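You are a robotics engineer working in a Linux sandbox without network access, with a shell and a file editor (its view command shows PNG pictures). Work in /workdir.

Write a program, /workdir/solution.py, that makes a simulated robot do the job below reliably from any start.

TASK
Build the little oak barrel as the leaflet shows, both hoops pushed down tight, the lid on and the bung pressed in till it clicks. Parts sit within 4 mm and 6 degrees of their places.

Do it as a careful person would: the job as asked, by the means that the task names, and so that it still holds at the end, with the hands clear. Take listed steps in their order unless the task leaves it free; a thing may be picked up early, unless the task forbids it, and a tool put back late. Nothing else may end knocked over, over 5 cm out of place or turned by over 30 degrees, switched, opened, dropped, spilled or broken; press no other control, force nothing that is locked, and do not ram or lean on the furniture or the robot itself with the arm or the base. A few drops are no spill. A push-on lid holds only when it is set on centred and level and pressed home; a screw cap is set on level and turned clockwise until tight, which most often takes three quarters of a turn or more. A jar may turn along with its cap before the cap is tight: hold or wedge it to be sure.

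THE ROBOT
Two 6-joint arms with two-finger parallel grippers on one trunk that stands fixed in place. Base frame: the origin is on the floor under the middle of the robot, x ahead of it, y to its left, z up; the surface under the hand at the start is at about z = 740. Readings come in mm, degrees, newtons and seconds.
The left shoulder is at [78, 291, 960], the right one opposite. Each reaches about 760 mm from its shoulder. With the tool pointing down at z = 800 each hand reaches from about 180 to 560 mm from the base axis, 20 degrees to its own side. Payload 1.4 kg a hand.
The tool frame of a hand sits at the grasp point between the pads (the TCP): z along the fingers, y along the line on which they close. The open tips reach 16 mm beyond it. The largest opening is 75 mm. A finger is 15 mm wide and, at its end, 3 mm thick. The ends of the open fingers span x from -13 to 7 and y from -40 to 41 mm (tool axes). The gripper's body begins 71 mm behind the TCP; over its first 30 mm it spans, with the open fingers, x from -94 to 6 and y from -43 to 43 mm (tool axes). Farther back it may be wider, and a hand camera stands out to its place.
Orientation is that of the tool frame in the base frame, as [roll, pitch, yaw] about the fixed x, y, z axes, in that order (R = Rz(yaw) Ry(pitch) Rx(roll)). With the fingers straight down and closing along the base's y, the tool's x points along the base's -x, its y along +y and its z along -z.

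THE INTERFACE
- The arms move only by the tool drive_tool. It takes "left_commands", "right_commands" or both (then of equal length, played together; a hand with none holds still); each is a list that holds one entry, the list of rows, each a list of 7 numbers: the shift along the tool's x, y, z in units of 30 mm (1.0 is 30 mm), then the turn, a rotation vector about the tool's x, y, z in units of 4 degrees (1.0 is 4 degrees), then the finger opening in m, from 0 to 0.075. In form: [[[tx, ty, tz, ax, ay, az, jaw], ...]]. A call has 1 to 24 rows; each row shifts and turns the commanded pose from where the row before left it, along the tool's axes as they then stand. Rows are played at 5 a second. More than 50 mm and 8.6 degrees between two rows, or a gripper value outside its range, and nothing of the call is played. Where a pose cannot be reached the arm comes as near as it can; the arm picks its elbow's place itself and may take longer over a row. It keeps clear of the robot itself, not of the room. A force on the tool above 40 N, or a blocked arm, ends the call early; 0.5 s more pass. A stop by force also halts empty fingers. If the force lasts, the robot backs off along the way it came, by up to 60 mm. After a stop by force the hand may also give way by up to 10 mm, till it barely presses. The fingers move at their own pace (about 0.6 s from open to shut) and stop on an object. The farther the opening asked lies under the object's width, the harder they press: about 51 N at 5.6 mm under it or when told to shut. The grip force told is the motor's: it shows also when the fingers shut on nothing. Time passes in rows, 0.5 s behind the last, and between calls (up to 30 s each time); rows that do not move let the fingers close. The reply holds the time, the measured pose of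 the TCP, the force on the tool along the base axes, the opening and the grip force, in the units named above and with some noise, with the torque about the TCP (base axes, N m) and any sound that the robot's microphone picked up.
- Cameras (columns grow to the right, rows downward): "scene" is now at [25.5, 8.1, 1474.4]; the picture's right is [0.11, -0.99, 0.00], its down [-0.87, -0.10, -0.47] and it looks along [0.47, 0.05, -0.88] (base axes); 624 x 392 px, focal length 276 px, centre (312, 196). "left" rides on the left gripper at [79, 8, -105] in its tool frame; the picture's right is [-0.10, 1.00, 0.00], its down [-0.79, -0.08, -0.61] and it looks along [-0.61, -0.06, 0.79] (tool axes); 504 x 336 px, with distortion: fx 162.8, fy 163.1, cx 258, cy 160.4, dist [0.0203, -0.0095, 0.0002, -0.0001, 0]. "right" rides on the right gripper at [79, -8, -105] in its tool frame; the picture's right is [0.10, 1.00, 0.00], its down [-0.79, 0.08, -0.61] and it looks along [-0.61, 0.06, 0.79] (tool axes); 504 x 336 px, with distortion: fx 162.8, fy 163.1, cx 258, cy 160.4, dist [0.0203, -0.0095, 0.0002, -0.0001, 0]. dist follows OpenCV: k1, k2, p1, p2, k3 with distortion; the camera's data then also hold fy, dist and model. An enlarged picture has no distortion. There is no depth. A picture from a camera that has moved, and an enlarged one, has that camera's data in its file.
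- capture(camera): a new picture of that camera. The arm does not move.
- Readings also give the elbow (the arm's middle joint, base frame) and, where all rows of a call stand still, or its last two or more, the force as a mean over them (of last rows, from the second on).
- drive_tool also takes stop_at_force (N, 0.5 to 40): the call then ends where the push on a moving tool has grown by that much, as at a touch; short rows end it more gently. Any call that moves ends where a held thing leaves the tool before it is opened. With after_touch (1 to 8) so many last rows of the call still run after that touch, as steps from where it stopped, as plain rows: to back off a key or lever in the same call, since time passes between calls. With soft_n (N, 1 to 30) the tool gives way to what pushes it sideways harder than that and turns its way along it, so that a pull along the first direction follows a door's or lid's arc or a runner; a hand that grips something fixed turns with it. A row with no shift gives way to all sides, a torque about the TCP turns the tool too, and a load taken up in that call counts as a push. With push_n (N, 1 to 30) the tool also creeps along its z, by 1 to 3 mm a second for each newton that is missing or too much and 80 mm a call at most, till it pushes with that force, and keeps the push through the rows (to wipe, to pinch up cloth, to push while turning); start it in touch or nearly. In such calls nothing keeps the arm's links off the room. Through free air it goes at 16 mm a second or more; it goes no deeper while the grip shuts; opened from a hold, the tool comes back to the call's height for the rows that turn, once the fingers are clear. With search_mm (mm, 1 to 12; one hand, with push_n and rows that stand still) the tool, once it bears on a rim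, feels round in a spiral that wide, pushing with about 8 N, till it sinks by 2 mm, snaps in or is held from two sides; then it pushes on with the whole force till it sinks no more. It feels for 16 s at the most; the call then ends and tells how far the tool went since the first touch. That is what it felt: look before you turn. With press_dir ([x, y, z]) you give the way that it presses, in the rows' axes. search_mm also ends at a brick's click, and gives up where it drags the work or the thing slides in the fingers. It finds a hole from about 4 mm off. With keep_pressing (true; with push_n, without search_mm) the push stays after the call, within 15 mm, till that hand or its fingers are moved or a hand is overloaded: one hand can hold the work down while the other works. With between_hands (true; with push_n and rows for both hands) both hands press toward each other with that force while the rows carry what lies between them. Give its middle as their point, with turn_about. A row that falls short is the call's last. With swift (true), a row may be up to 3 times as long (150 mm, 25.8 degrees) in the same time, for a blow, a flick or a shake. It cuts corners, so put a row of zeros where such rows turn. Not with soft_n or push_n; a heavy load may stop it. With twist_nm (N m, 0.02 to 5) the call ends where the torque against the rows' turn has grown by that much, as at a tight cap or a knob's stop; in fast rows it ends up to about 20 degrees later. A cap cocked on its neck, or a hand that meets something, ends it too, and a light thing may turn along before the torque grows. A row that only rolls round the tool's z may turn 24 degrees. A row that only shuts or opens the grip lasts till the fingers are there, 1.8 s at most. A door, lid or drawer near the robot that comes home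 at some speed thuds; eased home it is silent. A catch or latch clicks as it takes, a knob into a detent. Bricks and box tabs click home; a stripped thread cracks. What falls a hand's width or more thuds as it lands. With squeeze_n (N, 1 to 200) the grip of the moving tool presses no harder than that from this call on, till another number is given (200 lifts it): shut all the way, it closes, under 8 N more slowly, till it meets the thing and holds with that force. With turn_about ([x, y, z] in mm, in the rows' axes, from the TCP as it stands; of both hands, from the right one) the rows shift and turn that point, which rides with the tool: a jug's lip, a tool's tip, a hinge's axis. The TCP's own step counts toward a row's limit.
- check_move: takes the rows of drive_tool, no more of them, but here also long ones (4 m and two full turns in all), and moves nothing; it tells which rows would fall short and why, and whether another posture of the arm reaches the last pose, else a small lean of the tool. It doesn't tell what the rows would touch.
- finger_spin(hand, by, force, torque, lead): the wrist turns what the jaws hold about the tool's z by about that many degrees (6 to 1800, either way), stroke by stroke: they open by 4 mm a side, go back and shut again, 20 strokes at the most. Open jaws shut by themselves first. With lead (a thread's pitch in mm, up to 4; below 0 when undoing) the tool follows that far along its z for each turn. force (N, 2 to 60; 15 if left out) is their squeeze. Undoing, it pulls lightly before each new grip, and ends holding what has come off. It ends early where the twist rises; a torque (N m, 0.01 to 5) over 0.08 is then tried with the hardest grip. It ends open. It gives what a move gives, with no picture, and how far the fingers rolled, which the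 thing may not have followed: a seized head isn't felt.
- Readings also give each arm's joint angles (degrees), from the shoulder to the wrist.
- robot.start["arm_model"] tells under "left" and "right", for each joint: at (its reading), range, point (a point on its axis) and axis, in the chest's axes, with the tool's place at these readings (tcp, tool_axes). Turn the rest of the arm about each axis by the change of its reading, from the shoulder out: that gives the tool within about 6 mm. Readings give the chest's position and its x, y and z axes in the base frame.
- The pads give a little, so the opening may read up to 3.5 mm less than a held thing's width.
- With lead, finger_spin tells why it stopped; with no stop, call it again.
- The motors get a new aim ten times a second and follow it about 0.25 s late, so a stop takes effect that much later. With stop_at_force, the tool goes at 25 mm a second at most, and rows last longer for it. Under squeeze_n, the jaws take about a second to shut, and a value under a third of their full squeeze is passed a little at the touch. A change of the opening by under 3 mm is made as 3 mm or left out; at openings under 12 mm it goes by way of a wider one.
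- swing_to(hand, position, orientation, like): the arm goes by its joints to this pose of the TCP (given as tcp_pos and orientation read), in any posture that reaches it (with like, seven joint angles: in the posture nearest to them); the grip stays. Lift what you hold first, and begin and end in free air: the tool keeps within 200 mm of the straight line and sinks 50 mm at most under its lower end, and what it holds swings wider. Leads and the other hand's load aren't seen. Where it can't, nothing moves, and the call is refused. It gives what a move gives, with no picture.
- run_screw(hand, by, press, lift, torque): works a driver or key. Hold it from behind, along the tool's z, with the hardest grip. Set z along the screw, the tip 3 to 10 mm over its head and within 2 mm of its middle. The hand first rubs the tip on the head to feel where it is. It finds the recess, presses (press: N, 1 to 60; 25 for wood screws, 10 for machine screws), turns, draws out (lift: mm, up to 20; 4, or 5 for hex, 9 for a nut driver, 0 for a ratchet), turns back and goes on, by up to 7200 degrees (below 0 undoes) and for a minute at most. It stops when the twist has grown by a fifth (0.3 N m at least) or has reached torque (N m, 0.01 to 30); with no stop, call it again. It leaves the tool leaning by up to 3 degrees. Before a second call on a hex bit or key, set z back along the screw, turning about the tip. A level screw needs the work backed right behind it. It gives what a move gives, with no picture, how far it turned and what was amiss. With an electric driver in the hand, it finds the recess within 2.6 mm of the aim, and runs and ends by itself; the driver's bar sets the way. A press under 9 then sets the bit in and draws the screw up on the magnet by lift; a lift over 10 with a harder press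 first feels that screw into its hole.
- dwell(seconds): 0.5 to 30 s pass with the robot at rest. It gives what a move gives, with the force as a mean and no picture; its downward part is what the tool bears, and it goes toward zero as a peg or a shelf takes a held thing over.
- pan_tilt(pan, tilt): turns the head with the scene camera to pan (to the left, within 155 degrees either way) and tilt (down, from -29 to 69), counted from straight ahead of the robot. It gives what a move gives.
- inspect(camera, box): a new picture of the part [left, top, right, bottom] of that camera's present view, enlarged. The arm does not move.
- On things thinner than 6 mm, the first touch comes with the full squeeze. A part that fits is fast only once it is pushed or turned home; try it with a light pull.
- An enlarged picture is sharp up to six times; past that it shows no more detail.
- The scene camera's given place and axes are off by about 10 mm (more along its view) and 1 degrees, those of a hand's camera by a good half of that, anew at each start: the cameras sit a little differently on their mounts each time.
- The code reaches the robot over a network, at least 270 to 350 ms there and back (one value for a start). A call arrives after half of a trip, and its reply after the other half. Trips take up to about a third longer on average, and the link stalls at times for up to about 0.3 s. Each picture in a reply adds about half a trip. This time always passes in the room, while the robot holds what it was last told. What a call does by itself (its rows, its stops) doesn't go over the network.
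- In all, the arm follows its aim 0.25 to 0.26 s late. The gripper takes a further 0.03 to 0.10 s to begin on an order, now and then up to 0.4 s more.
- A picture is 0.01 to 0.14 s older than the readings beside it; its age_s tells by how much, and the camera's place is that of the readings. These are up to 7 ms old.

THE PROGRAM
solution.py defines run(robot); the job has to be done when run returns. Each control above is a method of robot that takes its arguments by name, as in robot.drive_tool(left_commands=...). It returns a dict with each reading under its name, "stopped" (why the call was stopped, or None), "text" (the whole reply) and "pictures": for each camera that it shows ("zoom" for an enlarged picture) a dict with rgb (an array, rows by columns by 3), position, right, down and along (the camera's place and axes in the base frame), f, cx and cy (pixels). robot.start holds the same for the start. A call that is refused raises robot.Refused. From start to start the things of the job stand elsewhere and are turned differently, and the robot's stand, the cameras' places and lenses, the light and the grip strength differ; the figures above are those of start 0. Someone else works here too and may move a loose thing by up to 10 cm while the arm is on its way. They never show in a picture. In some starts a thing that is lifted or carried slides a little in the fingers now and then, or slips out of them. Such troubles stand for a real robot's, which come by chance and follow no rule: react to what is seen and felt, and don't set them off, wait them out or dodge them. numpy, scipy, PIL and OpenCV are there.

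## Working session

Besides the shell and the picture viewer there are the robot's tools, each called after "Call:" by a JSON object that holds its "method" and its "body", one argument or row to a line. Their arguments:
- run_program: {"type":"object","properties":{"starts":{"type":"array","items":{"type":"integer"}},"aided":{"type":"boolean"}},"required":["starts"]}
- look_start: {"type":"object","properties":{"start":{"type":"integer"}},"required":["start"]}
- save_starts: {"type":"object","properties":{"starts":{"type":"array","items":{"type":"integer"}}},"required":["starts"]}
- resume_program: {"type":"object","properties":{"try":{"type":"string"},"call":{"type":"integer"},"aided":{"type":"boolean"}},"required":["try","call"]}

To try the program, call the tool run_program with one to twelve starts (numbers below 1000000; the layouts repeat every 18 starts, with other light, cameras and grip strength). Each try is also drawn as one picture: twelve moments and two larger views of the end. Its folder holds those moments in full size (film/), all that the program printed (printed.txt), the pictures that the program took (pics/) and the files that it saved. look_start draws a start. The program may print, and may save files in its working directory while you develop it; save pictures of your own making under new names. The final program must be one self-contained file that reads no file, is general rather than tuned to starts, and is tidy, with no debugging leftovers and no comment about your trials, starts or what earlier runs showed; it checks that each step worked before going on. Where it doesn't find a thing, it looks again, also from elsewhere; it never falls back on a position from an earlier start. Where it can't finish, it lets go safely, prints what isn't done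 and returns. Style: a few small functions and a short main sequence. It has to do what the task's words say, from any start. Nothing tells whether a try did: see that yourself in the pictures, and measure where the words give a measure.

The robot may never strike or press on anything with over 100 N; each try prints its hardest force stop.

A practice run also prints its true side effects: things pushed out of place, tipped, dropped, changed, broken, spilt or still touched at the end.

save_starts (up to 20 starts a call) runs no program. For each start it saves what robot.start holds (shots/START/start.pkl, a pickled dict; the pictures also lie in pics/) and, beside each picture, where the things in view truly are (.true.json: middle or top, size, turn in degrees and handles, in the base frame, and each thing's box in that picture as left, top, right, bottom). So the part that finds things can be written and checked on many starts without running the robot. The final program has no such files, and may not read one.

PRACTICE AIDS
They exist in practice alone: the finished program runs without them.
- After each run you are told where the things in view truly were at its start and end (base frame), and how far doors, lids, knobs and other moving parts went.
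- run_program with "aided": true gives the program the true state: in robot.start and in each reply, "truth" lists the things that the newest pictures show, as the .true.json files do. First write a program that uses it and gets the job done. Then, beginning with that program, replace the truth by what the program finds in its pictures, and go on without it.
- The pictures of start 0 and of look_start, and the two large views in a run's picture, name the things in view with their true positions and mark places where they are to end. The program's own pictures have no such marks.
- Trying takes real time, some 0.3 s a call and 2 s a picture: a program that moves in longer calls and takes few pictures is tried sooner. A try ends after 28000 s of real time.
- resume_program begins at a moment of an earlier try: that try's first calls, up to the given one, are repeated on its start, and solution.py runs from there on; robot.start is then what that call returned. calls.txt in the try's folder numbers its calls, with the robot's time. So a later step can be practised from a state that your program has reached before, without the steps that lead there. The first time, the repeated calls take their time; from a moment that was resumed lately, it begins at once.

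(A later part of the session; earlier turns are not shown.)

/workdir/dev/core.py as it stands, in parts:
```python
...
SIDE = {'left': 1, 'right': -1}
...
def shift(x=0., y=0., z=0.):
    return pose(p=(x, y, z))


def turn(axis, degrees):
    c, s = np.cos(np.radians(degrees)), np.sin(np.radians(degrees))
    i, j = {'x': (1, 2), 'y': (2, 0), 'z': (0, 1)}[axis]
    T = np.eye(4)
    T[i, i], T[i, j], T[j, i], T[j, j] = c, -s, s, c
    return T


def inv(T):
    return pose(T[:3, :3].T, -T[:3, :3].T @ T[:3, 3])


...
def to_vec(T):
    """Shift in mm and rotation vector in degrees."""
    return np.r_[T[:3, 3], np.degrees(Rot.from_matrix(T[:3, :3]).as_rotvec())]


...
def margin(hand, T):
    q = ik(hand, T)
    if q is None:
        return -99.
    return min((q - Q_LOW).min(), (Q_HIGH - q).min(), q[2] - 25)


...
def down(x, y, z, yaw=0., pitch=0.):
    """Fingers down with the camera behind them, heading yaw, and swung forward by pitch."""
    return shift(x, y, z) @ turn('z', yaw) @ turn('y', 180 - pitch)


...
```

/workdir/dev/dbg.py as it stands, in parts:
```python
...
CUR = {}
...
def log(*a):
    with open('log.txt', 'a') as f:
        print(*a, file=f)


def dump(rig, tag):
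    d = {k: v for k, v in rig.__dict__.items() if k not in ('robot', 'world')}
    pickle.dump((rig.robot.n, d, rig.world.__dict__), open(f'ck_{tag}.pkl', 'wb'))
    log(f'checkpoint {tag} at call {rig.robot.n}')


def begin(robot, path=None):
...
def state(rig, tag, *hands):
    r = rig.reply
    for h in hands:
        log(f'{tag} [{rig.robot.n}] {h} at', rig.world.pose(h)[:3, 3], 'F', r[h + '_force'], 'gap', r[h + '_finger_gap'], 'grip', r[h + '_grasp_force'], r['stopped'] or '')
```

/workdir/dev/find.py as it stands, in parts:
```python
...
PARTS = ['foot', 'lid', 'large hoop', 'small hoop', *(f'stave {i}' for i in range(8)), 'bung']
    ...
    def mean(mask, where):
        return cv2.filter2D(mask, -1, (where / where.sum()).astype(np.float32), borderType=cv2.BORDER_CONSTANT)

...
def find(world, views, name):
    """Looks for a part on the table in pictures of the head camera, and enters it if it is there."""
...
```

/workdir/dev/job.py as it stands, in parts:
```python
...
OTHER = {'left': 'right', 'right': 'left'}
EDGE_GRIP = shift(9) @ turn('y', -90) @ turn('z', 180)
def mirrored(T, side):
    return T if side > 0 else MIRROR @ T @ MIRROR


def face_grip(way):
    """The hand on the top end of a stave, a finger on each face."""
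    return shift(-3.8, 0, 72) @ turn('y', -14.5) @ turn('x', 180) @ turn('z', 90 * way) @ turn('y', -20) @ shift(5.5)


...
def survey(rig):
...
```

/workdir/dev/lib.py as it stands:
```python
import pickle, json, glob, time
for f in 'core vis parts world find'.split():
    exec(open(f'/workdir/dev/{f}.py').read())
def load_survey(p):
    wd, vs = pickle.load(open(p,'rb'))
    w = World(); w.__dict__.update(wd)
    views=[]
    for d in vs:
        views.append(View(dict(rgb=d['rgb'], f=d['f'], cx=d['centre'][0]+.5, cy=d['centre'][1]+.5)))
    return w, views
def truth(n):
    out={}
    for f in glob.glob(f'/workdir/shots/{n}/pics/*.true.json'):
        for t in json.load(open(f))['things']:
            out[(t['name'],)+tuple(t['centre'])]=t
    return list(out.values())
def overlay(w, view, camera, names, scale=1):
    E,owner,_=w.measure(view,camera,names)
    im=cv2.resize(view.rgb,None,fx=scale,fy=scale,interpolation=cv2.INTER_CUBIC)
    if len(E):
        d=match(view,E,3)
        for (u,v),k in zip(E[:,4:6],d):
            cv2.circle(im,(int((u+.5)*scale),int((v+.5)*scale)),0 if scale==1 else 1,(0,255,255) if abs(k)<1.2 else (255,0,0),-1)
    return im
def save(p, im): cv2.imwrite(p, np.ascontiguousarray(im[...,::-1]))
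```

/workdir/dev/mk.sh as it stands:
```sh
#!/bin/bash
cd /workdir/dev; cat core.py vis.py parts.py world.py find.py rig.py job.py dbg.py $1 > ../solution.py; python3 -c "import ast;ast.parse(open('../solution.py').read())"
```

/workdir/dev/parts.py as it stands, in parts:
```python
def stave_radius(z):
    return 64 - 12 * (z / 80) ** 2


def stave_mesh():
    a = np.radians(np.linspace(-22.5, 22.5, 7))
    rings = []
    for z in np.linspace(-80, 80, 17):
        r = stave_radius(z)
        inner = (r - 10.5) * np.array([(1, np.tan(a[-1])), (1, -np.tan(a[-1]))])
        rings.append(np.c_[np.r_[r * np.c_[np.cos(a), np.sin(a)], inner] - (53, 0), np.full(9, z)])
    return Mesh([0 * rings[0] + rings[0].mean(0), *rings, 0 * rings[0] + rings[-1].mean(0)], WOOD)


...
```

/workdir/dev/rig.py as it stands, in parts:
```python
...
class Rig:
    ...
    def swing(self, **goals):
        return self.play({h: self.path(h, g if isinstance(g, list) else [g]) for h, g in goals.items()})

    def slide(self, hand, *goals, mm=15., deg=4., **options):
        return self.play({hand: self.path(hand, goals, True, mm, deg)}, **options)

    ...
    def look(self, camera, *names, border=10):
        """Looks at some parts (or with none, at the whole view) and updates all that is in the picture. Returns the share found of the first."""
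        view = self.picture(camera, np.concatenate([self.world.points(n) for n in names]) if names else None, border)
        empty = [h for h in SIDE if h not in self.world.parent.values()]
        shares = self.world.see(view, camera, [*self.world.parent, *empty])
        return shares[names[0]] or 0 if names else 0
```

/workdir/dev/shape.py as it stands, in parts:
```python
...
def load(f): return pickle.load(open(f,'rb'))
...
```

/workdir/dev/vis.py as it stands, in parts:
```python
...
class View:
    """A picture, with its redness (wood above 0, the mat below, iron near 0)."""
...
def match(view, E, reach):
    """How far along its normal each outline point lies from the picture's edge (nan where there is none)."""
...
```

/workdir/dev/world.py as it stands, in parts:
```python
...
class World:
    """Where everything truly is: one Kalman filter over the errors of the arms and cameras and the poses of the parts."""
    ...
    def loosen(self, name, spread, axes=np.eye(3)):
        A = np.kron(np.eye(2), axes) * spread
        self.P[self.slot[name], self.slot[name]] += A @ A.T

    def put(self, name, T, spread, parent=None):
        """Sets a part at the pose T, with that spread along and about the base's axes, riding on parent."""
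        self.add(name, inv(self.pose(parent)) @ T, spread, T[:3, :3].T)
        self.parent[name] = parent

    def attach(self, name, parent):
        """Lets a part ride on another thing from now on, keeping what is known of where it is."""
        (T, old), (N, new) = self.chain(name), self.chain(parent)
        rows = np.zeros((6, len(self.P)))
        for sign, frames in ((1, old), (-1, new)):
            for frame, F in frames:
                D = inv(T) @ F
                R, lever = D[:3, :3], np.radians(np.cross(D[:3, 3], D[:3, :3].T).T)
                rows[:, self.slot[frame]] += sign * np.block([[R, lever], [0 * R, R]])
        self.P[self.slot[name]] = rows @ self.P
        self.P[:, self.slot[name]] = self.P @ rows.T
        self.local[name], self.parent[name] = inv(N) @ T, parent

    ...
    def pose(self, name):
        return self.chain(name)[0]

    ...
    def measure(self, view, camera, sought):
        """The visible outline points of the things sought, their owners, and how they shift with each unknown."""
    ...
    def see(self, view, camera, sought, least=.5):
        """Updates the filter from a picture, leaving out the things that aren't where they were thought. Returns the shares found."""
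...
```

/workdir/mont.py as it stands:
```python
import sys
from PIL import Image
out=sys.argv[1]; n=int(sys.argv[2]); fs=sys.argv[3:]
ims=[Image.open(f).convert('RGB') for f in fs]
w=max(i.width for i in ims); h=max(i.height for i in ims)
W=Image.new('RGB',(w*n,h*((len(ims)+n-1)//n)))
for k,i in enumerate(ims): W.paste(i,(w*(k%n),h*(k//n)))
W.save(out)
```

```bash
cd /workdir/runs/010_start4; ls; cat log.txt; python3 ../../mont.py ../../pics/a.png 2 o*.jpg
```

```text
calls.txt
ck_cal.pkl
film
film.png
log.txt
o008.jpg
o009.jpg
o011.jpg
o012.jpg
o014.jpg
o015.jpg
pics
printed.txt
see008.pkl
see009.pkl
see011.pkl
see012.pkl
see014.pkl
see015.pkl
solution.py
  [8] left camera: foot 0.78/31.3/2.3, lid 0.87/35.1/2.1, large 0.84/25.3/2.4, small 0.88/19.4/2.3, s0 0.99/24.4/2.5, s1 0.99/21.4/2.3, s2 0.49/36.2/2.3, s3 0.94/27.6/2.9, s5 1.00/18.0/2.4, bung 0.79/44.4/2.5, left 0.75/13.9/0.7
  [9] right camera: foot 0.82/22.9/2.9, lid 0.78/20.4/3.0, large 0.92/30.2/3.0, small 0.96/37.9/3.0, s0 0.50/28.2/2.9, s1 0.50/31.1/3.0, s2 0.99/18.9/3.0, s3 0.50/25.5/2.9, s4 1.00/16.9/3.1, s6 1.00/17.7/3.0, s7 0.99/14.5/3.0, bung 0.91/13.6/3.0, right 0.84/5.8/0.3
  [11] left camera: foot 0.71/5.8/0.6, lid 0.89/6.9/0.6, large 0.93/5.4/0.6, small 0.92/4.9/0.6, s0 0.90/5.0/0.9, s1 1.00/4.8/0.6, s2 0.77/6.4/0.4, s3 1.00/5.2/0.3, s4 0.80/7.5/0.6, s5 0.94/4.9/0.7, s6 0.46/7.0/0.6, s7 0.94/8.8/0.5, bung 0.25/8.8/0.6, left 0.59/0.1/0.2, right 0.19/5.8/0.6
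  [12] right camera: foot 0.82/6.8/1.0, lid 0.82/7.0/1.0, large 0.91/9.1/1.0, small 0.94/11.7/1.0, s0 0.75/8.6/0.9, s1 0.72/9.6/0.9, s2 1.00/6.2/1.1, s3 0.82/7.4/0.8, s5 0.85/11.1/0.8, s6 1.00/6.4/1.0, bung 0.85/8.1/1.0, left 0.00/7.6/1.0, right 0.62/0.2/0.1
  [14] left camera: large 0.91/4.8/0.5, small 1.00/4.0/0.4, s0 0.55/4.4/0.5, s1 1.00/4.1/0.6, s5 1.00/3.6/0.5, left 0.58/0.3/0.2
  [15] right camera: foot 0.80/4.3/0.3, lid 0.87/4.0/0.3, s2 0.99/4.1/0.2, s4 1.00/4.1/0.3, s6 1.00/4.1/0.4, s7 1.00/4.2/0.2, right 0.76/0.1/0.2
foot [319.9 -66.2 739.3]
lid [ 545.1 -143.2  740. ]
large hoop [542.9 139.7 740.3]
small hoop [551.8 343.6 739.9]
stave 0 [368.6 133.6 751.3]
stave 1 [345.1 220.3 751.5]
stave 2 [ 342.3 -192.9  751.4]
stave 3 [315.2  45.7 751.7]
stave 4 [ 312.4 -383.   751.4]
stave 5 [334.5 333.2 751.5]
stave 6 [ 302.9 -307.2  751.3]
stave 7 [ 386.8 -494.2  751.6]
bung [ 623.6 -375.4  740. ]
checkpoint cal at call 15
```

View /workdir/pics/a.png

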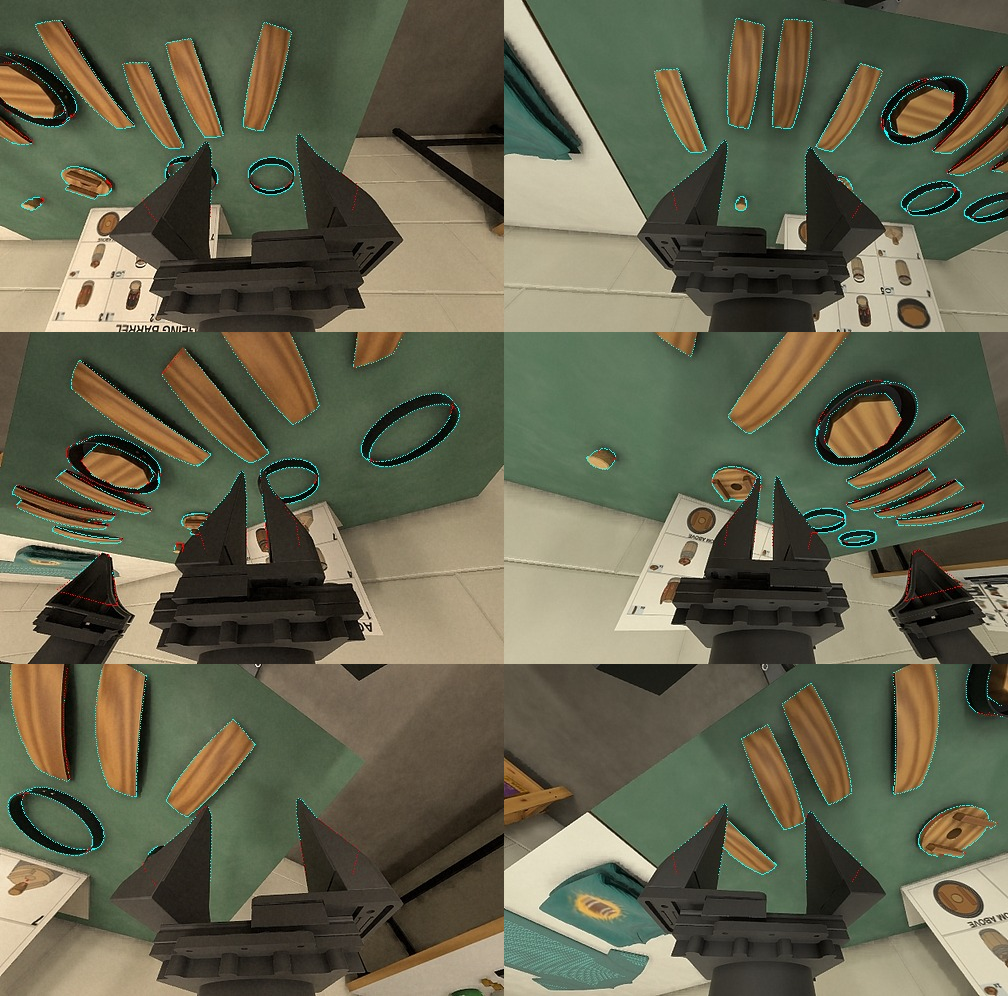

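```bash
cd /workdir/dev; cat >> lib.py <<'E'
np.set_printoptions(precision=2, suppress=True, linewidth=170)
def load_see(p):
    wd,pic,cam,sought=pickle.load(open(p,'rb'))
    w=World(); w.__dict__.update(wd)
    return w,View(pic),cam,sought
def load_ck(p):
    n,d,wd=pickle.load(open(p,'rb')); w=World(); w.__dict__.update(wd); return w
E
cat > t4.py <<'E'
exec(open('lib.py').read())
tr=truth(4)
W=load_ck('../runs/010_start4/ck_cal.pkl')
# parts at true places, cameras free
sees=[load_see(p) for p in sorted(glob.glob('../runs/010_start4/see*.pkl'))]
for w0,v,cam,sought in sees:
    w=World(); w.__dict__.update(pickle.loads(pickle.dumps(W.__dict__))); w.q,w.gap=w0.q,w0.gap
    w.loosen(cam,[10,10,10,2,2,2])
    for n in w.parent:
        T=w.pose(n); t=min(tr,key=lambda t:np.linalg.norm(np.array(t['centre'])-T[:3,3]))
        T[:2,3]=t['centre'][:2]; T[2,3]=751.4 if 'stave' in n else 740
        w.put(n,T,[.3,.3,.2,.1,.1,.5])
    sh=w.see(v,cam,list(w.parent))
    E,o,J=w.measure(v,cam,list(w.parent)); d=match(v,E,3)
    C=inv(w.pose(cam))
    print(cam,round(v.f,1),' '.join(f"{n[-3:]}:{np.nanmedian(d[o==n]):.2f}/{np.nanstd(d[o==n]):.2f}@{(C@w.pose(n))[2,3]:.0f}" for n in w.parent if (o==n).sum()>20))
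w,views=load_survey('../runs/009_start7/survey.pkl'); tr=truth(7)
for name in PARTS: find(w,views,name)
a=[];b=[]
for n in w.parent:
    T=w.pose(n); t=min(tr,key=lambda t:np.linalg.norm(np.array(t['centre'])-T[:3,3])); a.append(T[:2,3]); b.append(t['centre'][:2])
a=np.array(a);b=np.array(b); print('scale',np.linalg.norm(a-a.mean(0))/np.linalg.norm(b-b.mean(0)))
w.loosen('scene',[10,10,10,2,2,2])
for n,p in zip(list(w.parent),b):
    T=w.pose(n); T[:2,3]=p; T[2,3]=751.4 if 'stave' in n else 740; w.put(n,T,[.3,.3,.2,.1,.1,.5])
for v in views+views: w.see(v,'scene',list(w.parent))
for v in views:
    E,o,J=w.measure(v,'scene',list(w.parent)); d=match(v,E,3)
    print(round(v.f,1),' '.join(f"{n[-3:]}:{np.nanmedian(d[o==n]):.2f}/{np.nanstd(d[o==n]):.2f}" for n in w.parent if (o==n).sum()>20))
E
python3 t4.py
```

```text
left camera 153.0 oot:-0.16/0.81@271 lid:-0.02/0.86@411 oop:-0.19/0.51@396 oop:-0.20/0.42@392 e 0:-0.20/0.21@282 e 1:0.04/0.14@263 e 2:-0.62/0.83@281 e 3:-0.35/0.59@253 e 5:-0.06/0.15@251 ung:0.06/0.32@470
right camera 153.0 oot:-0.14/0.87@286 lid:-0.52/0.21@409 oop:0.01/0.43@424 oop:-0.09/0.43@441 e 0:-0.28/1.13@316 e 1:0.04/1.14@307 e 2:-0.03/0.20@282 e 3:-0.04/1.22@280 e 4:-0.03/0.14@254 e 6:0.01/0.12@253 e 7:-0.04/0.20@289 ung:-0.17/0.54@440
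left camera 153.0 oot:-0.28/0.74@268 lid:-0.09/0.46@448 oop:0.04/0.48@326 oop:-0.09/0.60@245 e 0:0.04/0.27@208 e 1:-0.14/0.22@155 e 2:-0.19/0.67@330 e 3:-0.28/0.50@210 e 4:-0.13/0.41@392 e 5:-0.68/0.31@101 e 6:-0.74/1.07@354 e 7:-0.20/0.55@488 ung:-0.26/0.94@599
right camera 153.0 oot:-0.34/0.86@224 lid:-0.06/0.66@336 oop:0.00/0.54@456 oop:-0.21/0.42@548 e 0:-0.17/0.79@334 e 1:-0.24/0.88@356 e 2:0.02/0.13@177 e 3:-0.15/0.94@261 e 5:0.02/0.85@397 e 6:-0.39/0.23@102 ung:0.01/0.69@287
left camera 153.0 oop:0.17/0.49@271 oop:-0.89/0.46@319 e 0:-0.23/1.35@188 e 1:-0.42/0.36@197 e 5:-0.12/0.37@218
right camera 153.0 oot:-0.27/0.70@179 lid:0.05/0.59@288 e 2:-0.42/0.51@205 e 4:-0.07/0.12@234 e 6:-0.02/0.11@214 e 7:0.05/0.34@288
scale 1.0080050165639014
654.0 lid:0.04/0.77 e 0:-0.08/0.36 e 1:-0.07/0.25 e 5:-0.07/0.41 e 7:-0.07/0.15
655.2 oot:-0.28/0.72 oop:0.25/0.62 oop:-0.06/0.74 e 2:-0.14/0.26 e 3:-0.11/0.29 e 4:-0.09/0.31 e 6:-0.32/0.27 ung:0.07/0.61
654.5 oot:-0.21/0.85 lid:0.04/0.73 oop:0.34/0.61 e 0:-0.05/0.36 e 1:-0.04/0.23 e 2:-0.11/0.28 e 3:-0.10/0.26 e 4:-0.10/0.32 e 5:-0.04/0.41 e 7:-0.03/0.16 ung:0.10/0.40
```

```bash
cd /workdir/dev; cat >> job.py <<'E'


MEETING = {-1: shift(330, 140, 950) @ turn('z', 105) @ turn('y', -40) @ turn('x', -10),
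           1: shift(283, 115, 927) @ turn('z', 72) @ turn('y', -53) @ turn('x', -12)}


def rest(hand):
    return mirrored(down(280, 330, 950, 0, 0), SIDE[hand])


def take_stave(rig, hand, name):
    w, cam = rig.world, hand + ' camera'
    if margin(hand, w.pose(name) @ turn('x', 180) @ EDGE_GRIP) > margin(hand, w.pose(name) @ EDGE_GRIP):
        w.turn_over(name, turn('x', 180))
    rig.jaw[hand] = 66
    rig.swing(**{hand: w.pose(name) @ EDGE_GRIP @ shift(z=-80)})
    rig.look(cam, name)
    rig.slide(hand, w.pose(name) @ EDGE_GRIP @ shift(z=-28))
    rig.look(cam, name)
    rig.slide(hand, w.pose(name) @ EDGE_GRIP, mm=10)
    state(rig, 'down', hand)
    rig.grip(hand, 0)
    state(rig, 'gripped', hand)
    w.attach(name, hand)
    w.loosen(name, [1, 2, 1, 2, 2, 2])
    rig.slide(hand, shift(z=70) @ w.pose(hand), mm=20)
    rig.look(cam, name)
    state(rig, 'lifted', hand)
    log('in hand', to_vec(w.local[name] @ EDGE_GRIP))


def hand_over(rig, giver, name, way):
    w, taker, s = rig.world, OTHER[giver], SIDE[giver]
    S, grip = mirrored(MEETING[way], s), mirrored(face_grip(way), s)
    back = lambda d: shift(-.25 * d, 0, .97 * d) @ grip
    rig.jaw[taker] = 36
    rig.swing(**{giver: S @ inv(w.local[name]), taker: S @ back(90)})
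    rig.look(taker + ' camera', name)
    rig.slide(taker, w.pose(name) @ back(36))
    rig.look(giver + ' camera', name)
    rig.look(taker + ' camera', name)
    rig.look('scene', name)
    rig.slide(taker, w.pose(name) @ grip, mm=10)
    rig.look(taker + ' camera', name)
    state(rig, 'over', taker, giver)
    rig.grip(taker, 0)
    state(rig, 'both', taker, giver)
    w.attach(name, taker)
    w.loosen(name, [1.5, 1, 1, 1, 1.5, 1.5])
    rig.grip(giver, 70)
    state(rig, 'given', taker, giver)
    rig.slide(giver, w.pose(giver) @ shift(z=-50), mm=20)
    rig.look(taker + ' camera', name)
    rig.look(giver + ' camera', name)
    log('in hand', to_vec(inv(grip) @ inv(w.local[name])))


def seat(azimuth, out=0., up=0.):
    """A stave's pose in the foot's frame."""
    return turn('z', azimuth) @ shift(53 + out, 0, 86 + up)
E
python3 - <<'E'
s=open('world.py').read()
s=s.replace('''    def attach(self''','''    def turn_over(self, name, D):
        """Gives a symmetric part the frame that lies turned by D from its present one."""
        A = np.kron(np.eye(2), D[:3, :3].T)
        self.P[self.slot[name]] = A @ self.P[self.slot[name]]
        self.P[:, self.slot[name]] = self.P[:, self.slot[name]] @ A.T
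        self.local[name] = self.local[name] @ D

    def attach(self''')
open('world.py','w').write(s)
E
cat > e6.py <<'E'

def run(robot):
    rig = begin(robot, '/workdir/runs/010_start4/ck_cal.pkl')
    CUR['keep'] = True
    w = rig.world
    name = 'stave 3'
    take_stave(rig, 'left', name)
    dump(rig, 'took')
    hand_over(rig, 'left', name, -1)
    dump(rig, 'over')
E
./mk.sh e6.py
```

```text
(no output)
```

Call:
{"method": "resume_program", "body": {
  "try": "010_start4",
  "call": 15
}}

```text
start 4: the program ran to its end; ended at 57 s after 21 calls; force stops 0; side effects: ab stave4 is still touched; picture: runs/011_start4/film.png
truly, at the start (base frame, mm): barrel foot middle [315.0, -60.0, 752.0], turned 85.0 degrees; oak stave middle [338.0, -186.0, 751.0], turned -159.0 degrees; oak stave middle [300.0, -300.0, 751.0], turned -148.0 degrees; oak stave middle [310.0, -375.0, 751.0], turned -177.0 degrees; oak stave middle [384.0, -485.0, 751.0], turned 165.0 degrees; oak stave middle [309.0, 51.0, 751.0], turned -148.0 degrees; oak stave middle [362.0, 138.0, 751.0], turned -148.0 degrees; oak stave middle [338.0, 224.0, 751.0], turned 126.0 degrees; oak stave middle [327.0, 335.0, 751.0], turned 147.0 degrees; large hoop middle [534.0, 145.0, 748.0], turned -170.0 degrees; small hoop middle [541.0, 346.0, 748.0], turned 26.0 degrees; barrel lid middle [538.0, -135.0, 755.0], turned -42.0 degrees; cork bung middle [617.0, -365.0, 755.0], turned -24.0 degrees
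truly, at the end (base frame, mm): barrel foot middle [315.0, -60.0, 752.0], turned 85.0 degrees; oak stave middle [338.0, -186.0, 751.0], turned -159.0 degrees; oak stave middle [300.0, -300.0, 751.0], turned -148.0 degrees; oak stave middle [310.0, -375.0, 751.0], turned -177.0 degrees; oak stave middle [384.0, -485.0, 751.0], turned 165.0 degrees; oak stave middle [322.0, 146.0, 947.0], turned 105.0 degrees; oak stave middle [362.0, 138.0, 751.0], turned -148.0 degrees; oak stave middle [338.0, 224.0, 751.0], turned 126.0 degrees; oak stave middle [327.0, 335.0, 751.0], turned 147.0 degrees; large hoop middle [534.0, 145.0, 748.0], turned -170.0 degrees; small hoop middle [541.0, 346.0, 748.0], turned 26.0 degrees; barrel lid middle [538.0, -135.0, 755.0], turned -42.0 degrees; cork bung middle [617.0, -365.0, 755.0], turned -24.0 degrees
```

```bash
cd /workdir/runs/011_start4; cat log.txt; cat calls.txt | tail -22; python3 ../../mont.py ../../pics/a.png 3 o*.jpg
```

```text
  [17] left camera: foot 0.72/0.8/0.3, s0 1.00/1.7/0.4, s1 0.89/2.0/0.4, s3 1.00/1.4/0.3, left 0.96/0.1/0.1
  [19] left camera: foot 0.67/0.3/0.2, s0 0.99/0.4/0.2, s1 0.09/0.7/0.2, s3 1.00/0.3/0.2, left 0.88/0.1/0.1
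down [20] left at [315.2  45.  761.4] F [-0.6, 0.1, 0.8] gap 66.0 grip 0.0 
gripped [21] left at [315.1  45.  761.2] F [-1.1, 1.0, 2.1] gap 47.4 grip 56.0 
  [23] left camera: foot 0.72/1.2/0.1, lid 0.45/1.4/0.1, large 0.48/1.2/0.1, small 1.00/1.1/0.1, s0 1.00/1.1/0.1, s1 0.93/1.0/0.4, s2 0.63/1.3/0.1, s3 0.91/1.5/0.6
lifted [23] left at [315.7  45.7 829.1] F [-0.9, 0.4, -1.7] gap 47.4 grip 56.0 
in hand [ 1.4 -0.1  0.9  0.4  0.1  0.2]
checkpoint took at call 23
  [25] right camera: large 0.91/6.4/0.6, small 0.86/7.1/0.6, s0 1.00/5.4/0.6, s1 0.62/5.3/0.4, s3 0.57/3.0/0.9, s5 0.78/5.6/0.5
  [27] left camera: foot 0.30/0.8/0.1, lid 0.97/1.3/0.1, s3 0.88/0.1/0.1, s6 0.81/1.4/0.1, bung 0.86/1.8/0.1
  [28] right camera: large 0.91/2.6/0.2, small 0.86/3.3/0.2, s0 1.00/2.3/0.2, s1 0.86/2.5/0.2, s3 0.62/2.2/0.2, s5 0.79/2.8/0.2, right 0.00/0.0/0.0
  [29] scene: large 0.78/0.1/0.1, s0 0.98/0.2/0.1, s1 0.96/0.3/0.1, s3 0.78/1.1/0.4, s5 1.00/0.3/0.1, right 0.41/0.9/0.1
  [31] right camera: large 0.91/0.6/0.1, small 0.88/0.6/0.0, s0 1.00/0.6/0.0, s1 1.00/0.6/0.1, s3 0.68/0.4/0.0, s5 0.81/0.5/0.1, right 0.00/0.0/0.0
over [31] right at [326.   91.1 998.8] F [-0.8, -0.4, 1.2] gap 36.0 grip 0.0 
over [31] left at [326.9 146.8 956.3] F [1.2, -0.1, -0.4] gap 47.4 grip 55.7 
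both [32] right at [326.2  90.4 997. ] F [-0.8, -0.8, 0.4] gap 14.3 grip 56.0 
both [32] left at [326.9 146.8 956.3] F [-0.5, -0.4, 0.7] gap 47.4 grip 55.3 
given [33] right at [326.2  90.4 996.9] F [-0.9, -0.1, -0.3] gap 14.3 grip 55.5 
given [33] left at [327.3 145.9 957.1] F [0.5, -0.3, -0.5] gap 70.4 grip 0.0 
  [35] right camera: large 0.89/0.9/0.1, small 0.86/1.1/0.1, s0 1.00/0.7/0.1, s1 1.00/0.7/0.1, s3 0.65/1.4/1.2, s5 0.80/0.7/0.1, left 0.02/0.5/0.1
  [36] left camera: foot 0.68/0.5/0.1, lid 0.94/0.3/0.2, s2 0.74/0.7/0.2, s3 0.99/0.4/0.1, s4 1.00/1.0/0.2, s6 0.50/0.9/0.2, bung 0.89/0.7/0.2, left 0.00/0.0/0.0
in hand [-0.2 -3.   0.3 -0.3 -0.5  1. ]
checkpoint over at call 36
15 26.2 s inspect
16 29.6 s drive_tool
17 29.9 s inspect
18 32.1 s drive_tool
19 32.4 s inspect
20 34.5 s drive_tool
21 36.1 s drive_tool
22 37.9 s drive_tool
23 38.3 s inspect
24 43.0 s drive_tool
25 43.3 s inspect
26 45.5 s drive_tool
27 45.9 s inspect
28 46.6 s inspect
29 47.4 s inspect
30 49.6 s drive_tool
31 49.9 s inspect
32 52.0 s drive_tool
33 53.6 s drive_tool
34 55.2 s drive_tool
35 55.6 s inspect
36 56.4 s inspect
```

View /workdir/pics/a.png

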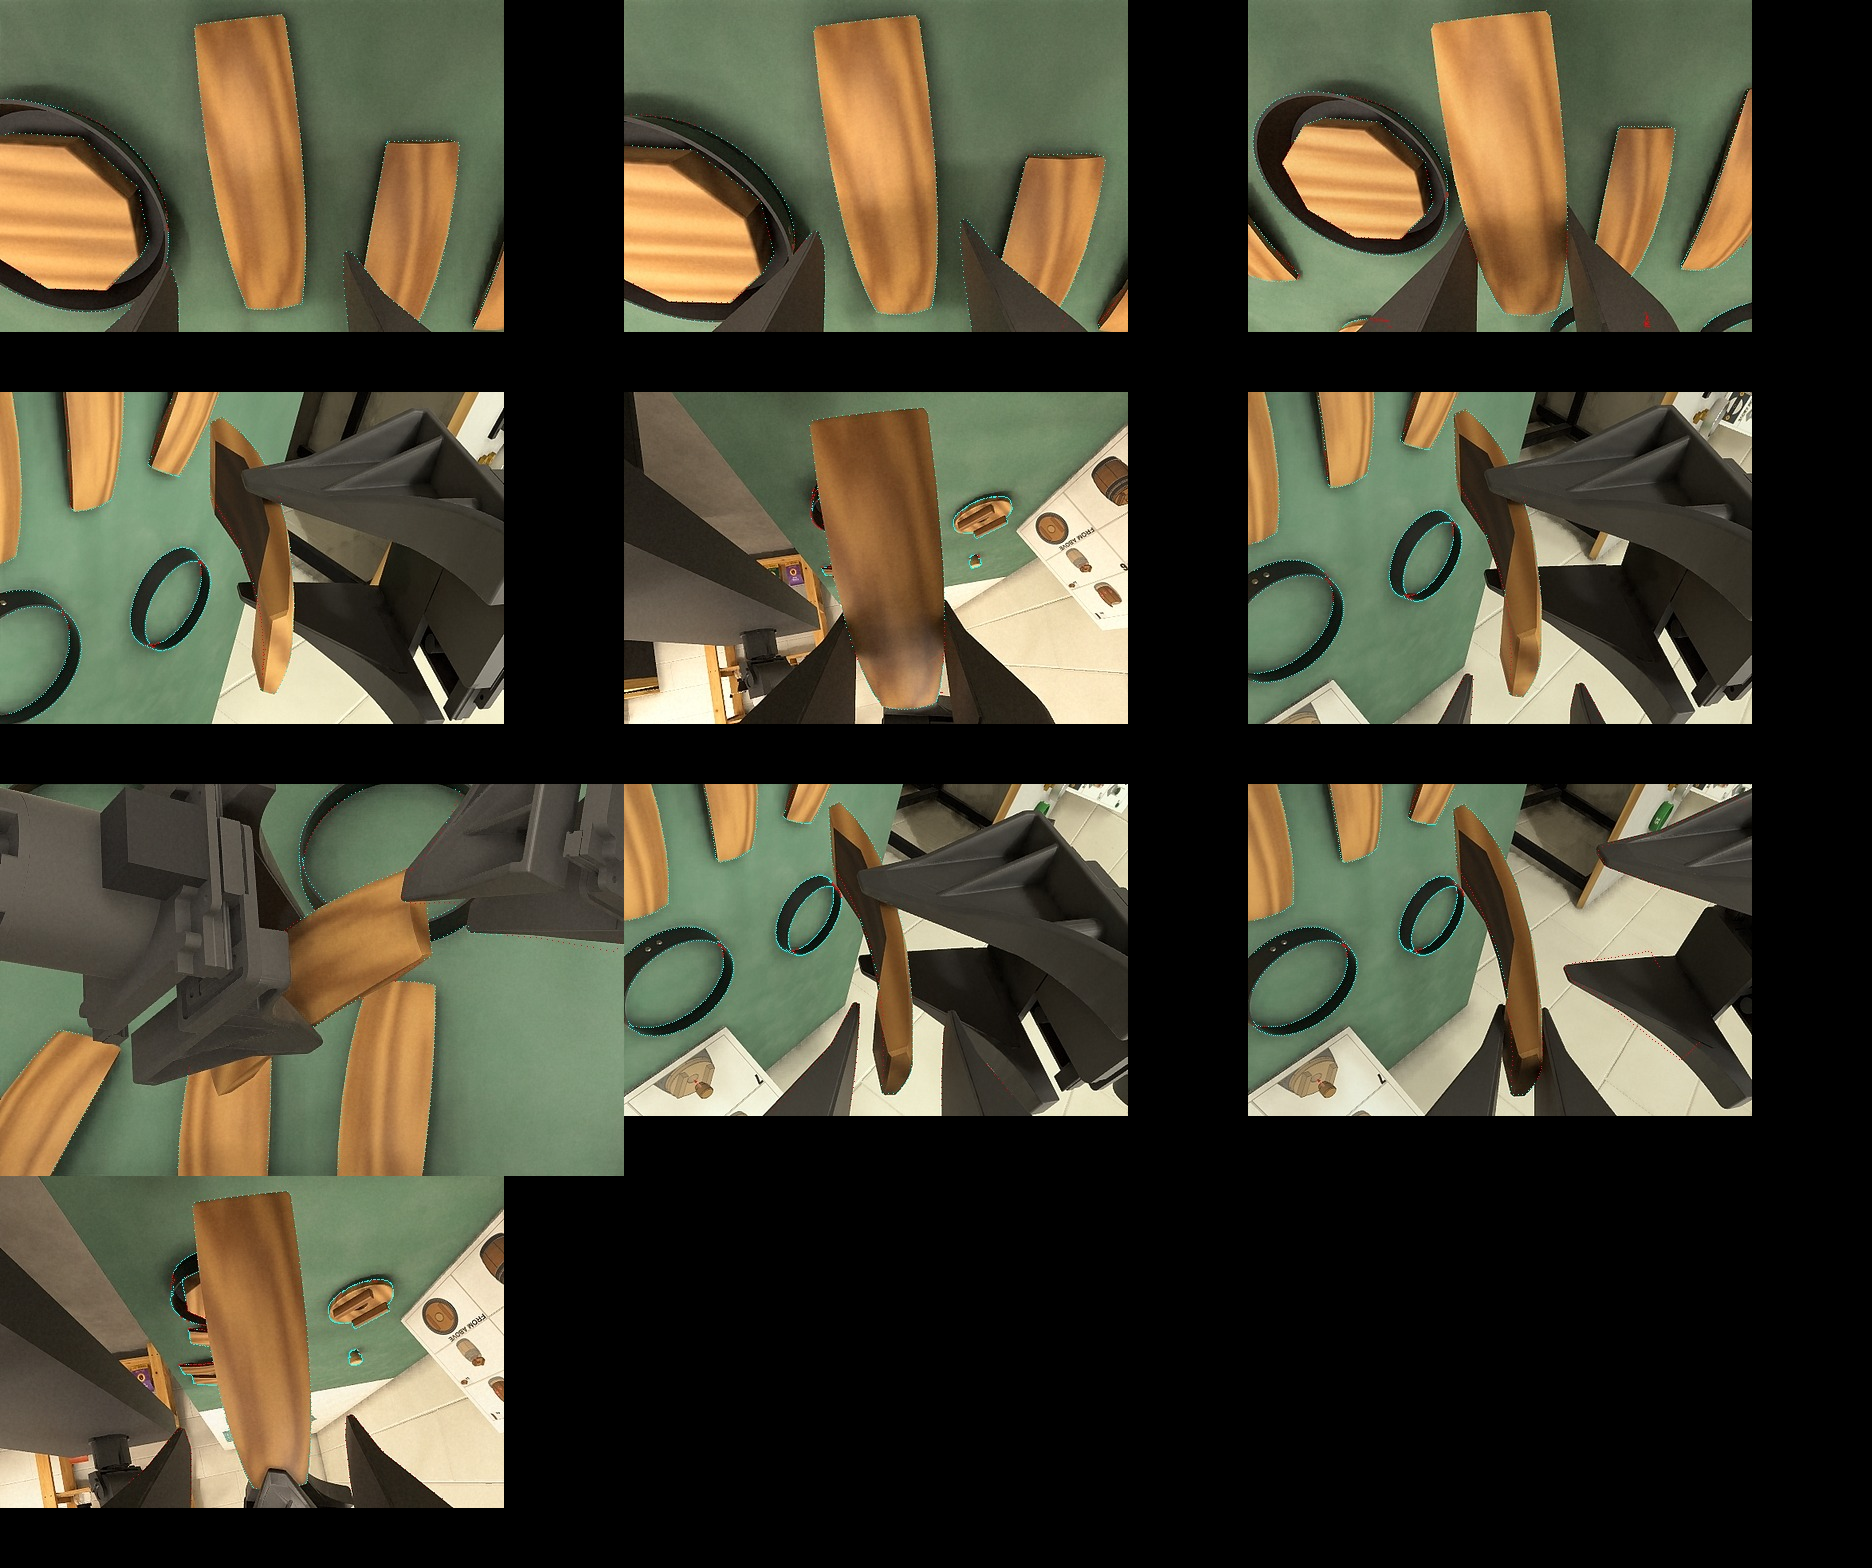

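```bash
cd /workdir/runs/011_start4; ls pics | grep png | tr '\n' ' '; python3 - <<'E'
import cv2,numpy as np
a=[cv2.imread(f'o{n:03d}.jpg') for n in (25,28,35)]
g=lambda i:(255*(i/255.)**.6).astype(np.uint8)
cv2.imwrite('../../pics/a.png',np.hstack([cv2.resize(g(i[10:325,190:330]),None,fx=3,fy=3,interpolation=cv2.INTER_CUBIC) for i in a]))
E
```

```text
019_zoom.png 022_zoom.png 024_zoom.png 029_zoom.png 032_zoom.png 034_zoom.png 035_zoom.png 036_zoom.png 039_zoom.png 044_zoom.png 045_zoom.png 
```

View /workdir/pics/a.png

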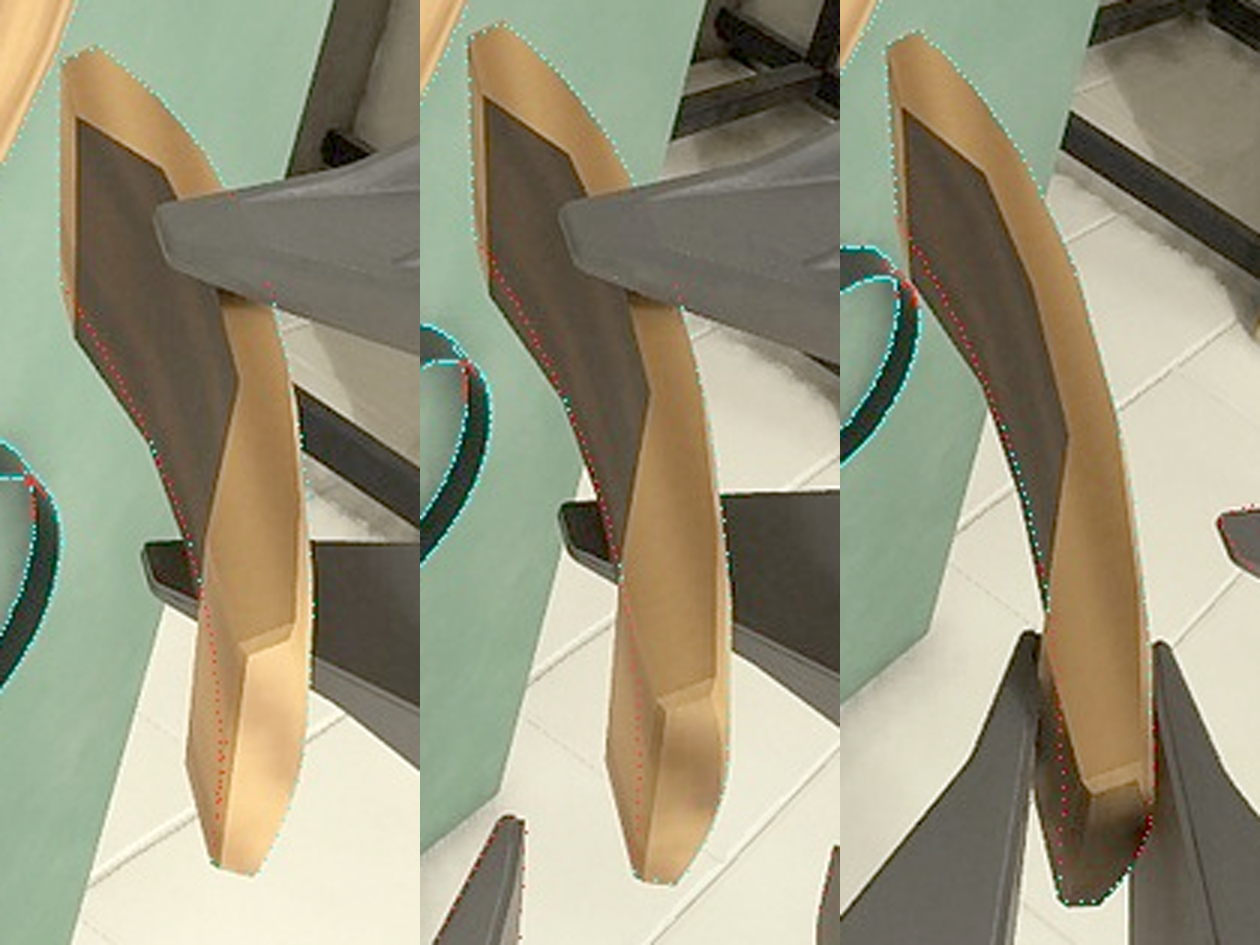

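```bash
cd /workdir/dev; cat > t5.py <<'E'
exec(open('lib.py').read())
pts={25:(0,[(63,62),(78,119),(164,170),(238,382),(205,555),(246,657),(293,638),(97,47)],[(62,270),(75,338),(152,448),(200,597),(189,765)]),
28:(420,[(470,40),(486,97),(571,150),(650,398),(660,712),(715,692)],[(477,240),(489,295),(563,400),(608,765)]),
35:(840,[(889,45),(904,108),(987,175),(1068,437),(1086,790),(1141,780)],[(909,275),(980,380)])}
for n,(ox,near,far) in pts.items():
    w,v,cam,sought=load_see(f'../runs/011_start4/see{n:03d}.pkl'); w.see(v,cam,sought)
    T=inv(w.pose('stave 3')@shift(-53))@w.pose(cam); o=T[:3,3]; print(n,'eye',o)
    for sg,P in((np.sign(o[1]),near),(-np.sign(o[1]),far)):
        nrm=np.array([np.sin(np.radians(22.5)),-sg*np.cos(np.radians(22.5)),0])
        out=[]
        for u,vv in P:
            uv=np.array([(u-ox+.5)/3-.5+190,(vv+.5)/3-.5+10]); d=T[:3,:3]@np.r_[(uv-v.centre)/v.f,1]
            out.append((o-d*(o@nrm)/(d@nrm))[[0,2]].round(1).tolist())
        print(out)
E
python3 t5.py; cd ../runs/011_start4;  python3 - <<'E'
import cv2,numpy as np
a=[cv2.imread(f'o{n:03d}.jpg') for n in (17,19,23)]
g=lambda i:(255*(i/255.)**.5).astype(np.uint8)
cv2.imwrite('../../pics/a.png',np.hstack([cv2.resize(g(i[85:330,0:200]),None,fx=2,fy=2,interpolation=cv2.INTER_CUBIC) for i in a]))
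E
```

```text
25 eye [  2.03 121.45 221.56]
[[42.2, -79.5], [41.8, -57.9], [51.4, -30.3], [51.1, 30.2], [41.1, 61.8], [42.1, 82.3], [47.5, 82.2], [48.1, -79.1]]
[[42.7, -84.9], [41.7, -58.6], [51.7, -29.2], [52.6, 13.9], [42.2, 59.3]]
28 eye [ 13.19 117.66 169.15]
[[42.1, -79.0], [42.0, -58.3], [51.8, -32.0], [51.2, 30.9], [41.9, 81.3], [47.8, 81.4]]
[[42.0, -78.3], [41.6, -58.7], [51.4, -30.7], [42.1, 59.8]]
35 eye [ 21.25 117.85 131.01]
[[42.4, -79.3], [42.1, -57.8], [51.7, -29.5], [51.4, 30.8], [42.2, 80.9], [47.9, 82.0]]
[[41.3, -59.9], [50.8, -31.2]]
```

View /workdir/pics/a.png

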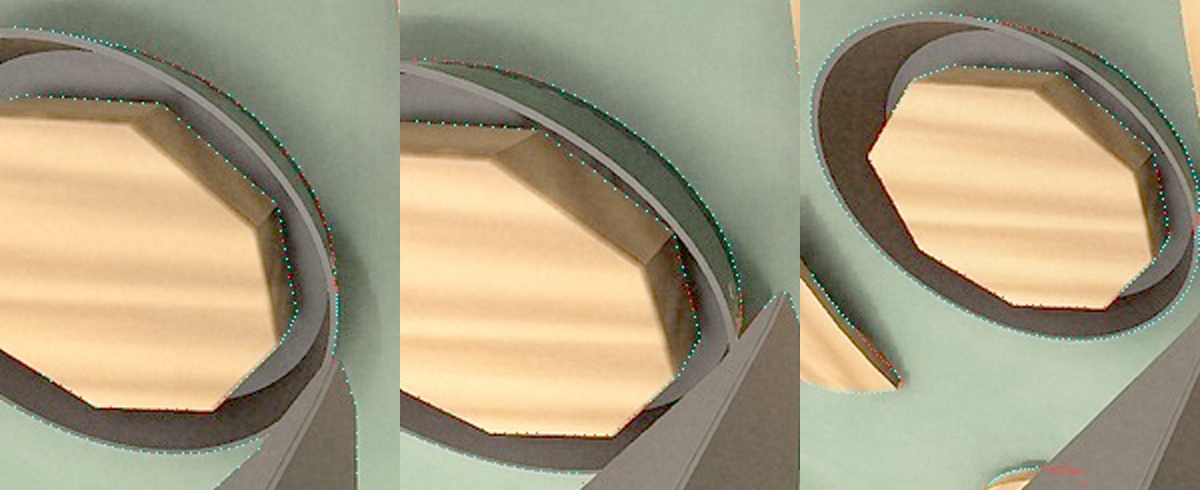

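```bash
cd /workdir/dev; python3 - <<'E'
s=open('parts.py').read()
s=s.replace("""    for z in np.linspace(-80, 80, 17):
        r = stave_radius(z)
        inner = (r - 10.5) * np.array([(1, np.tan(a[-1])), (1, -np.tan(a[-1]))])
""","""    for z in (-80, -69, -58.5, -44, -30.5, -15, 0, 15, 30.5, 44, 58.5, 69, 80):
        r = stave_radius(z)
        inner = np.interp(abs(z), [30.5, 58.5], [51.5, 42]) * np.array([(1, np.tan(a[-1])), (1, -np.tan(a[-1]))])
""")
open('parts.py','w').write(s)
s=open('job.py').read()
s=s.replace("shift(-3.8, 0, 72) @ turn('y', -14.5)","shift(-5.7, 0, 70) @ turn('y', -13)").replace("shift(-.25 * d, 0, .97 * d)","shift(-.225 * d, 0, .974 * d)")
open('job.py','w').write(s)
E
cat > e6.py <<'E'

def run(robot):
    rig = begin(robot, '/workdir/runs/011_start4/ck_over.pkl')
    CUR['keep'] = True
    w = rig.world
    name, hand = 'stave 3', 'right'
    w.loosen(name, [1.5, 1, 1, 1, 1.5, 1.5])
    rig.look('right camera', name)
    log('in hand', to_vec(inv(face_grip(-1)) @ inv(w.local[name])))
    F = w.pose('foot'); yaw = np.degrees(np.arctan2(F[1, 0], F[0, 0])); az = round((90 - yaw) / 45) * 45
    log(yaw, az)
    at = lambda out, up: w.pose('foot') @ seat(az, out, up) @ inv(w.local[name])
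    rel = lambda: to_vec(inv(w.pose('foot') @ seat(az)) @ w.pose(name))
    rig.swing(left=down(300, 300, 900, -80, 20))
    rig.swing(right=at(50, 50))
    rig.look('right camera', name, 'foot')
    rig.slide(hand, at(20, 30), at(3.5, 28))
    log(rel())
    rig.look('right camera', name, 'foot')
    log(rel())
    rig.look('left camera', name, 'foot')
    log(rel())
    rig.slide(hand, at(3.5, 14), mm=8)
    rig.look('right camera', name, 'foot')
    log(rel())
    dump(rig, 'in')
    for out, up in ((2.5, 9), (1.5, 6), (1, 4), (.5, 2), (.5, 0), (.5, -2), (.5, -3)):
        rig.slide(hand, at(out, up))
        state(rig, f'{up} {rel()}', hand)
    rig.look('right camera', name, 'foot')
    rig.look('left camera', name, 'foot')
    log(rel())
    rig.grip(hand, 28)
    state(rig, 'open', hand)
    w.attach(name, 'foot')
    w.loosen(name, [4, 1, 1, 2, 3, 2])
    rig.slide(hand, w.pose(hand) @ shift(z=-20), shift(z=30) @ w.pose(hand) @ shift(z=-20))
    rig.look('right camera', name, 'foot')
    rig.look('left camera', name, 'foot')
    log(rel())
    dump(rig, 'stands')
E
./mk.sh e6.py
```

```text
(no output)
```

Call:
{"method": "resume_program", "body": {
  "try": "011_start4",
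  "call": 36
}}

```text
start 4: the program ran to its end; ended at 83 s after 22 calls; force stops 0; side effects: none; picture: runs/012_start4/film.png
truly, at the start (base frame, mm): barrel foot middle [315.0, -60.0, 752.0], turned 85.0 degrees; oak stave middle [338.0, -186.0, 751.0], turned -159.0 degrees; oak stave middle [300.0, -300.0, 751.0], turned -148.0 degrees; oak stave middle [310.0, -375.0, 751.0], turned -177.0 degrees; oak stave middle [384.0, -485.0, 751.0], turned 165.0 degrees; oak stave middle [309.0, 51.0, 751.0], turned -148.0 degrees; oak stave middle [362.0, 138.0, 751.0], turned -148.0 degrees; oak stave middle [338.0, 224.0, 751.0], turned 126.0 degrees; oak stave middle [327.0, 335.0, 751.0], turned 147.0 degrees; large hoop middle [534.0, 145.0, 748.0], turned -170.0 degrees; small hoop middle [541.0, 346.0, 748.0], turned 26.0 degrees; barrel lid middle [538.0, -135.0, 755.0], turned -42.0 degrees; cork bung middle [617.0, -365.0, 755.0], turned -24.0 degrees
truly, at the end (base frame, mm): barrel foot middle [315.0, -60.0, 752.0], turned 85.0 degrees; oak stave middle [338.0, -186.0, 751.0], turned -159.0 degrees; oak stave middle [300.0, -300.0, 751.0], turned -148.0 degrees; oak stave middle [310.0, -375.0, 751.0], turned -177.0 degrees; oak stave middle [384.0, -485.0, 751.0], turned 165.0 degrees; oak stave middle [320.0, -5.0, 824.0], turned 85.0 degrees; oak stave middle [362.0, 138.0, 751.0], turned -148.0 degrees; oak stave middle [338.0, 224.0, 751.0], turned 126.0 degrees; oak stave middle [327.0, 335.0, 751.0], turned 147.0 degrees; large hoop middle [534.0, 145.0, 748.0], turned -170.0 degrees; small hoop middle [541.0, 346.0, 748.0], turned 26.0 degrees; barrel lid middle [538.0, -135.0, 755.0], turned -42.0 degrees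; cork bung middle [617.0, -365.0, 755.0], turned -24.0 degrees
```

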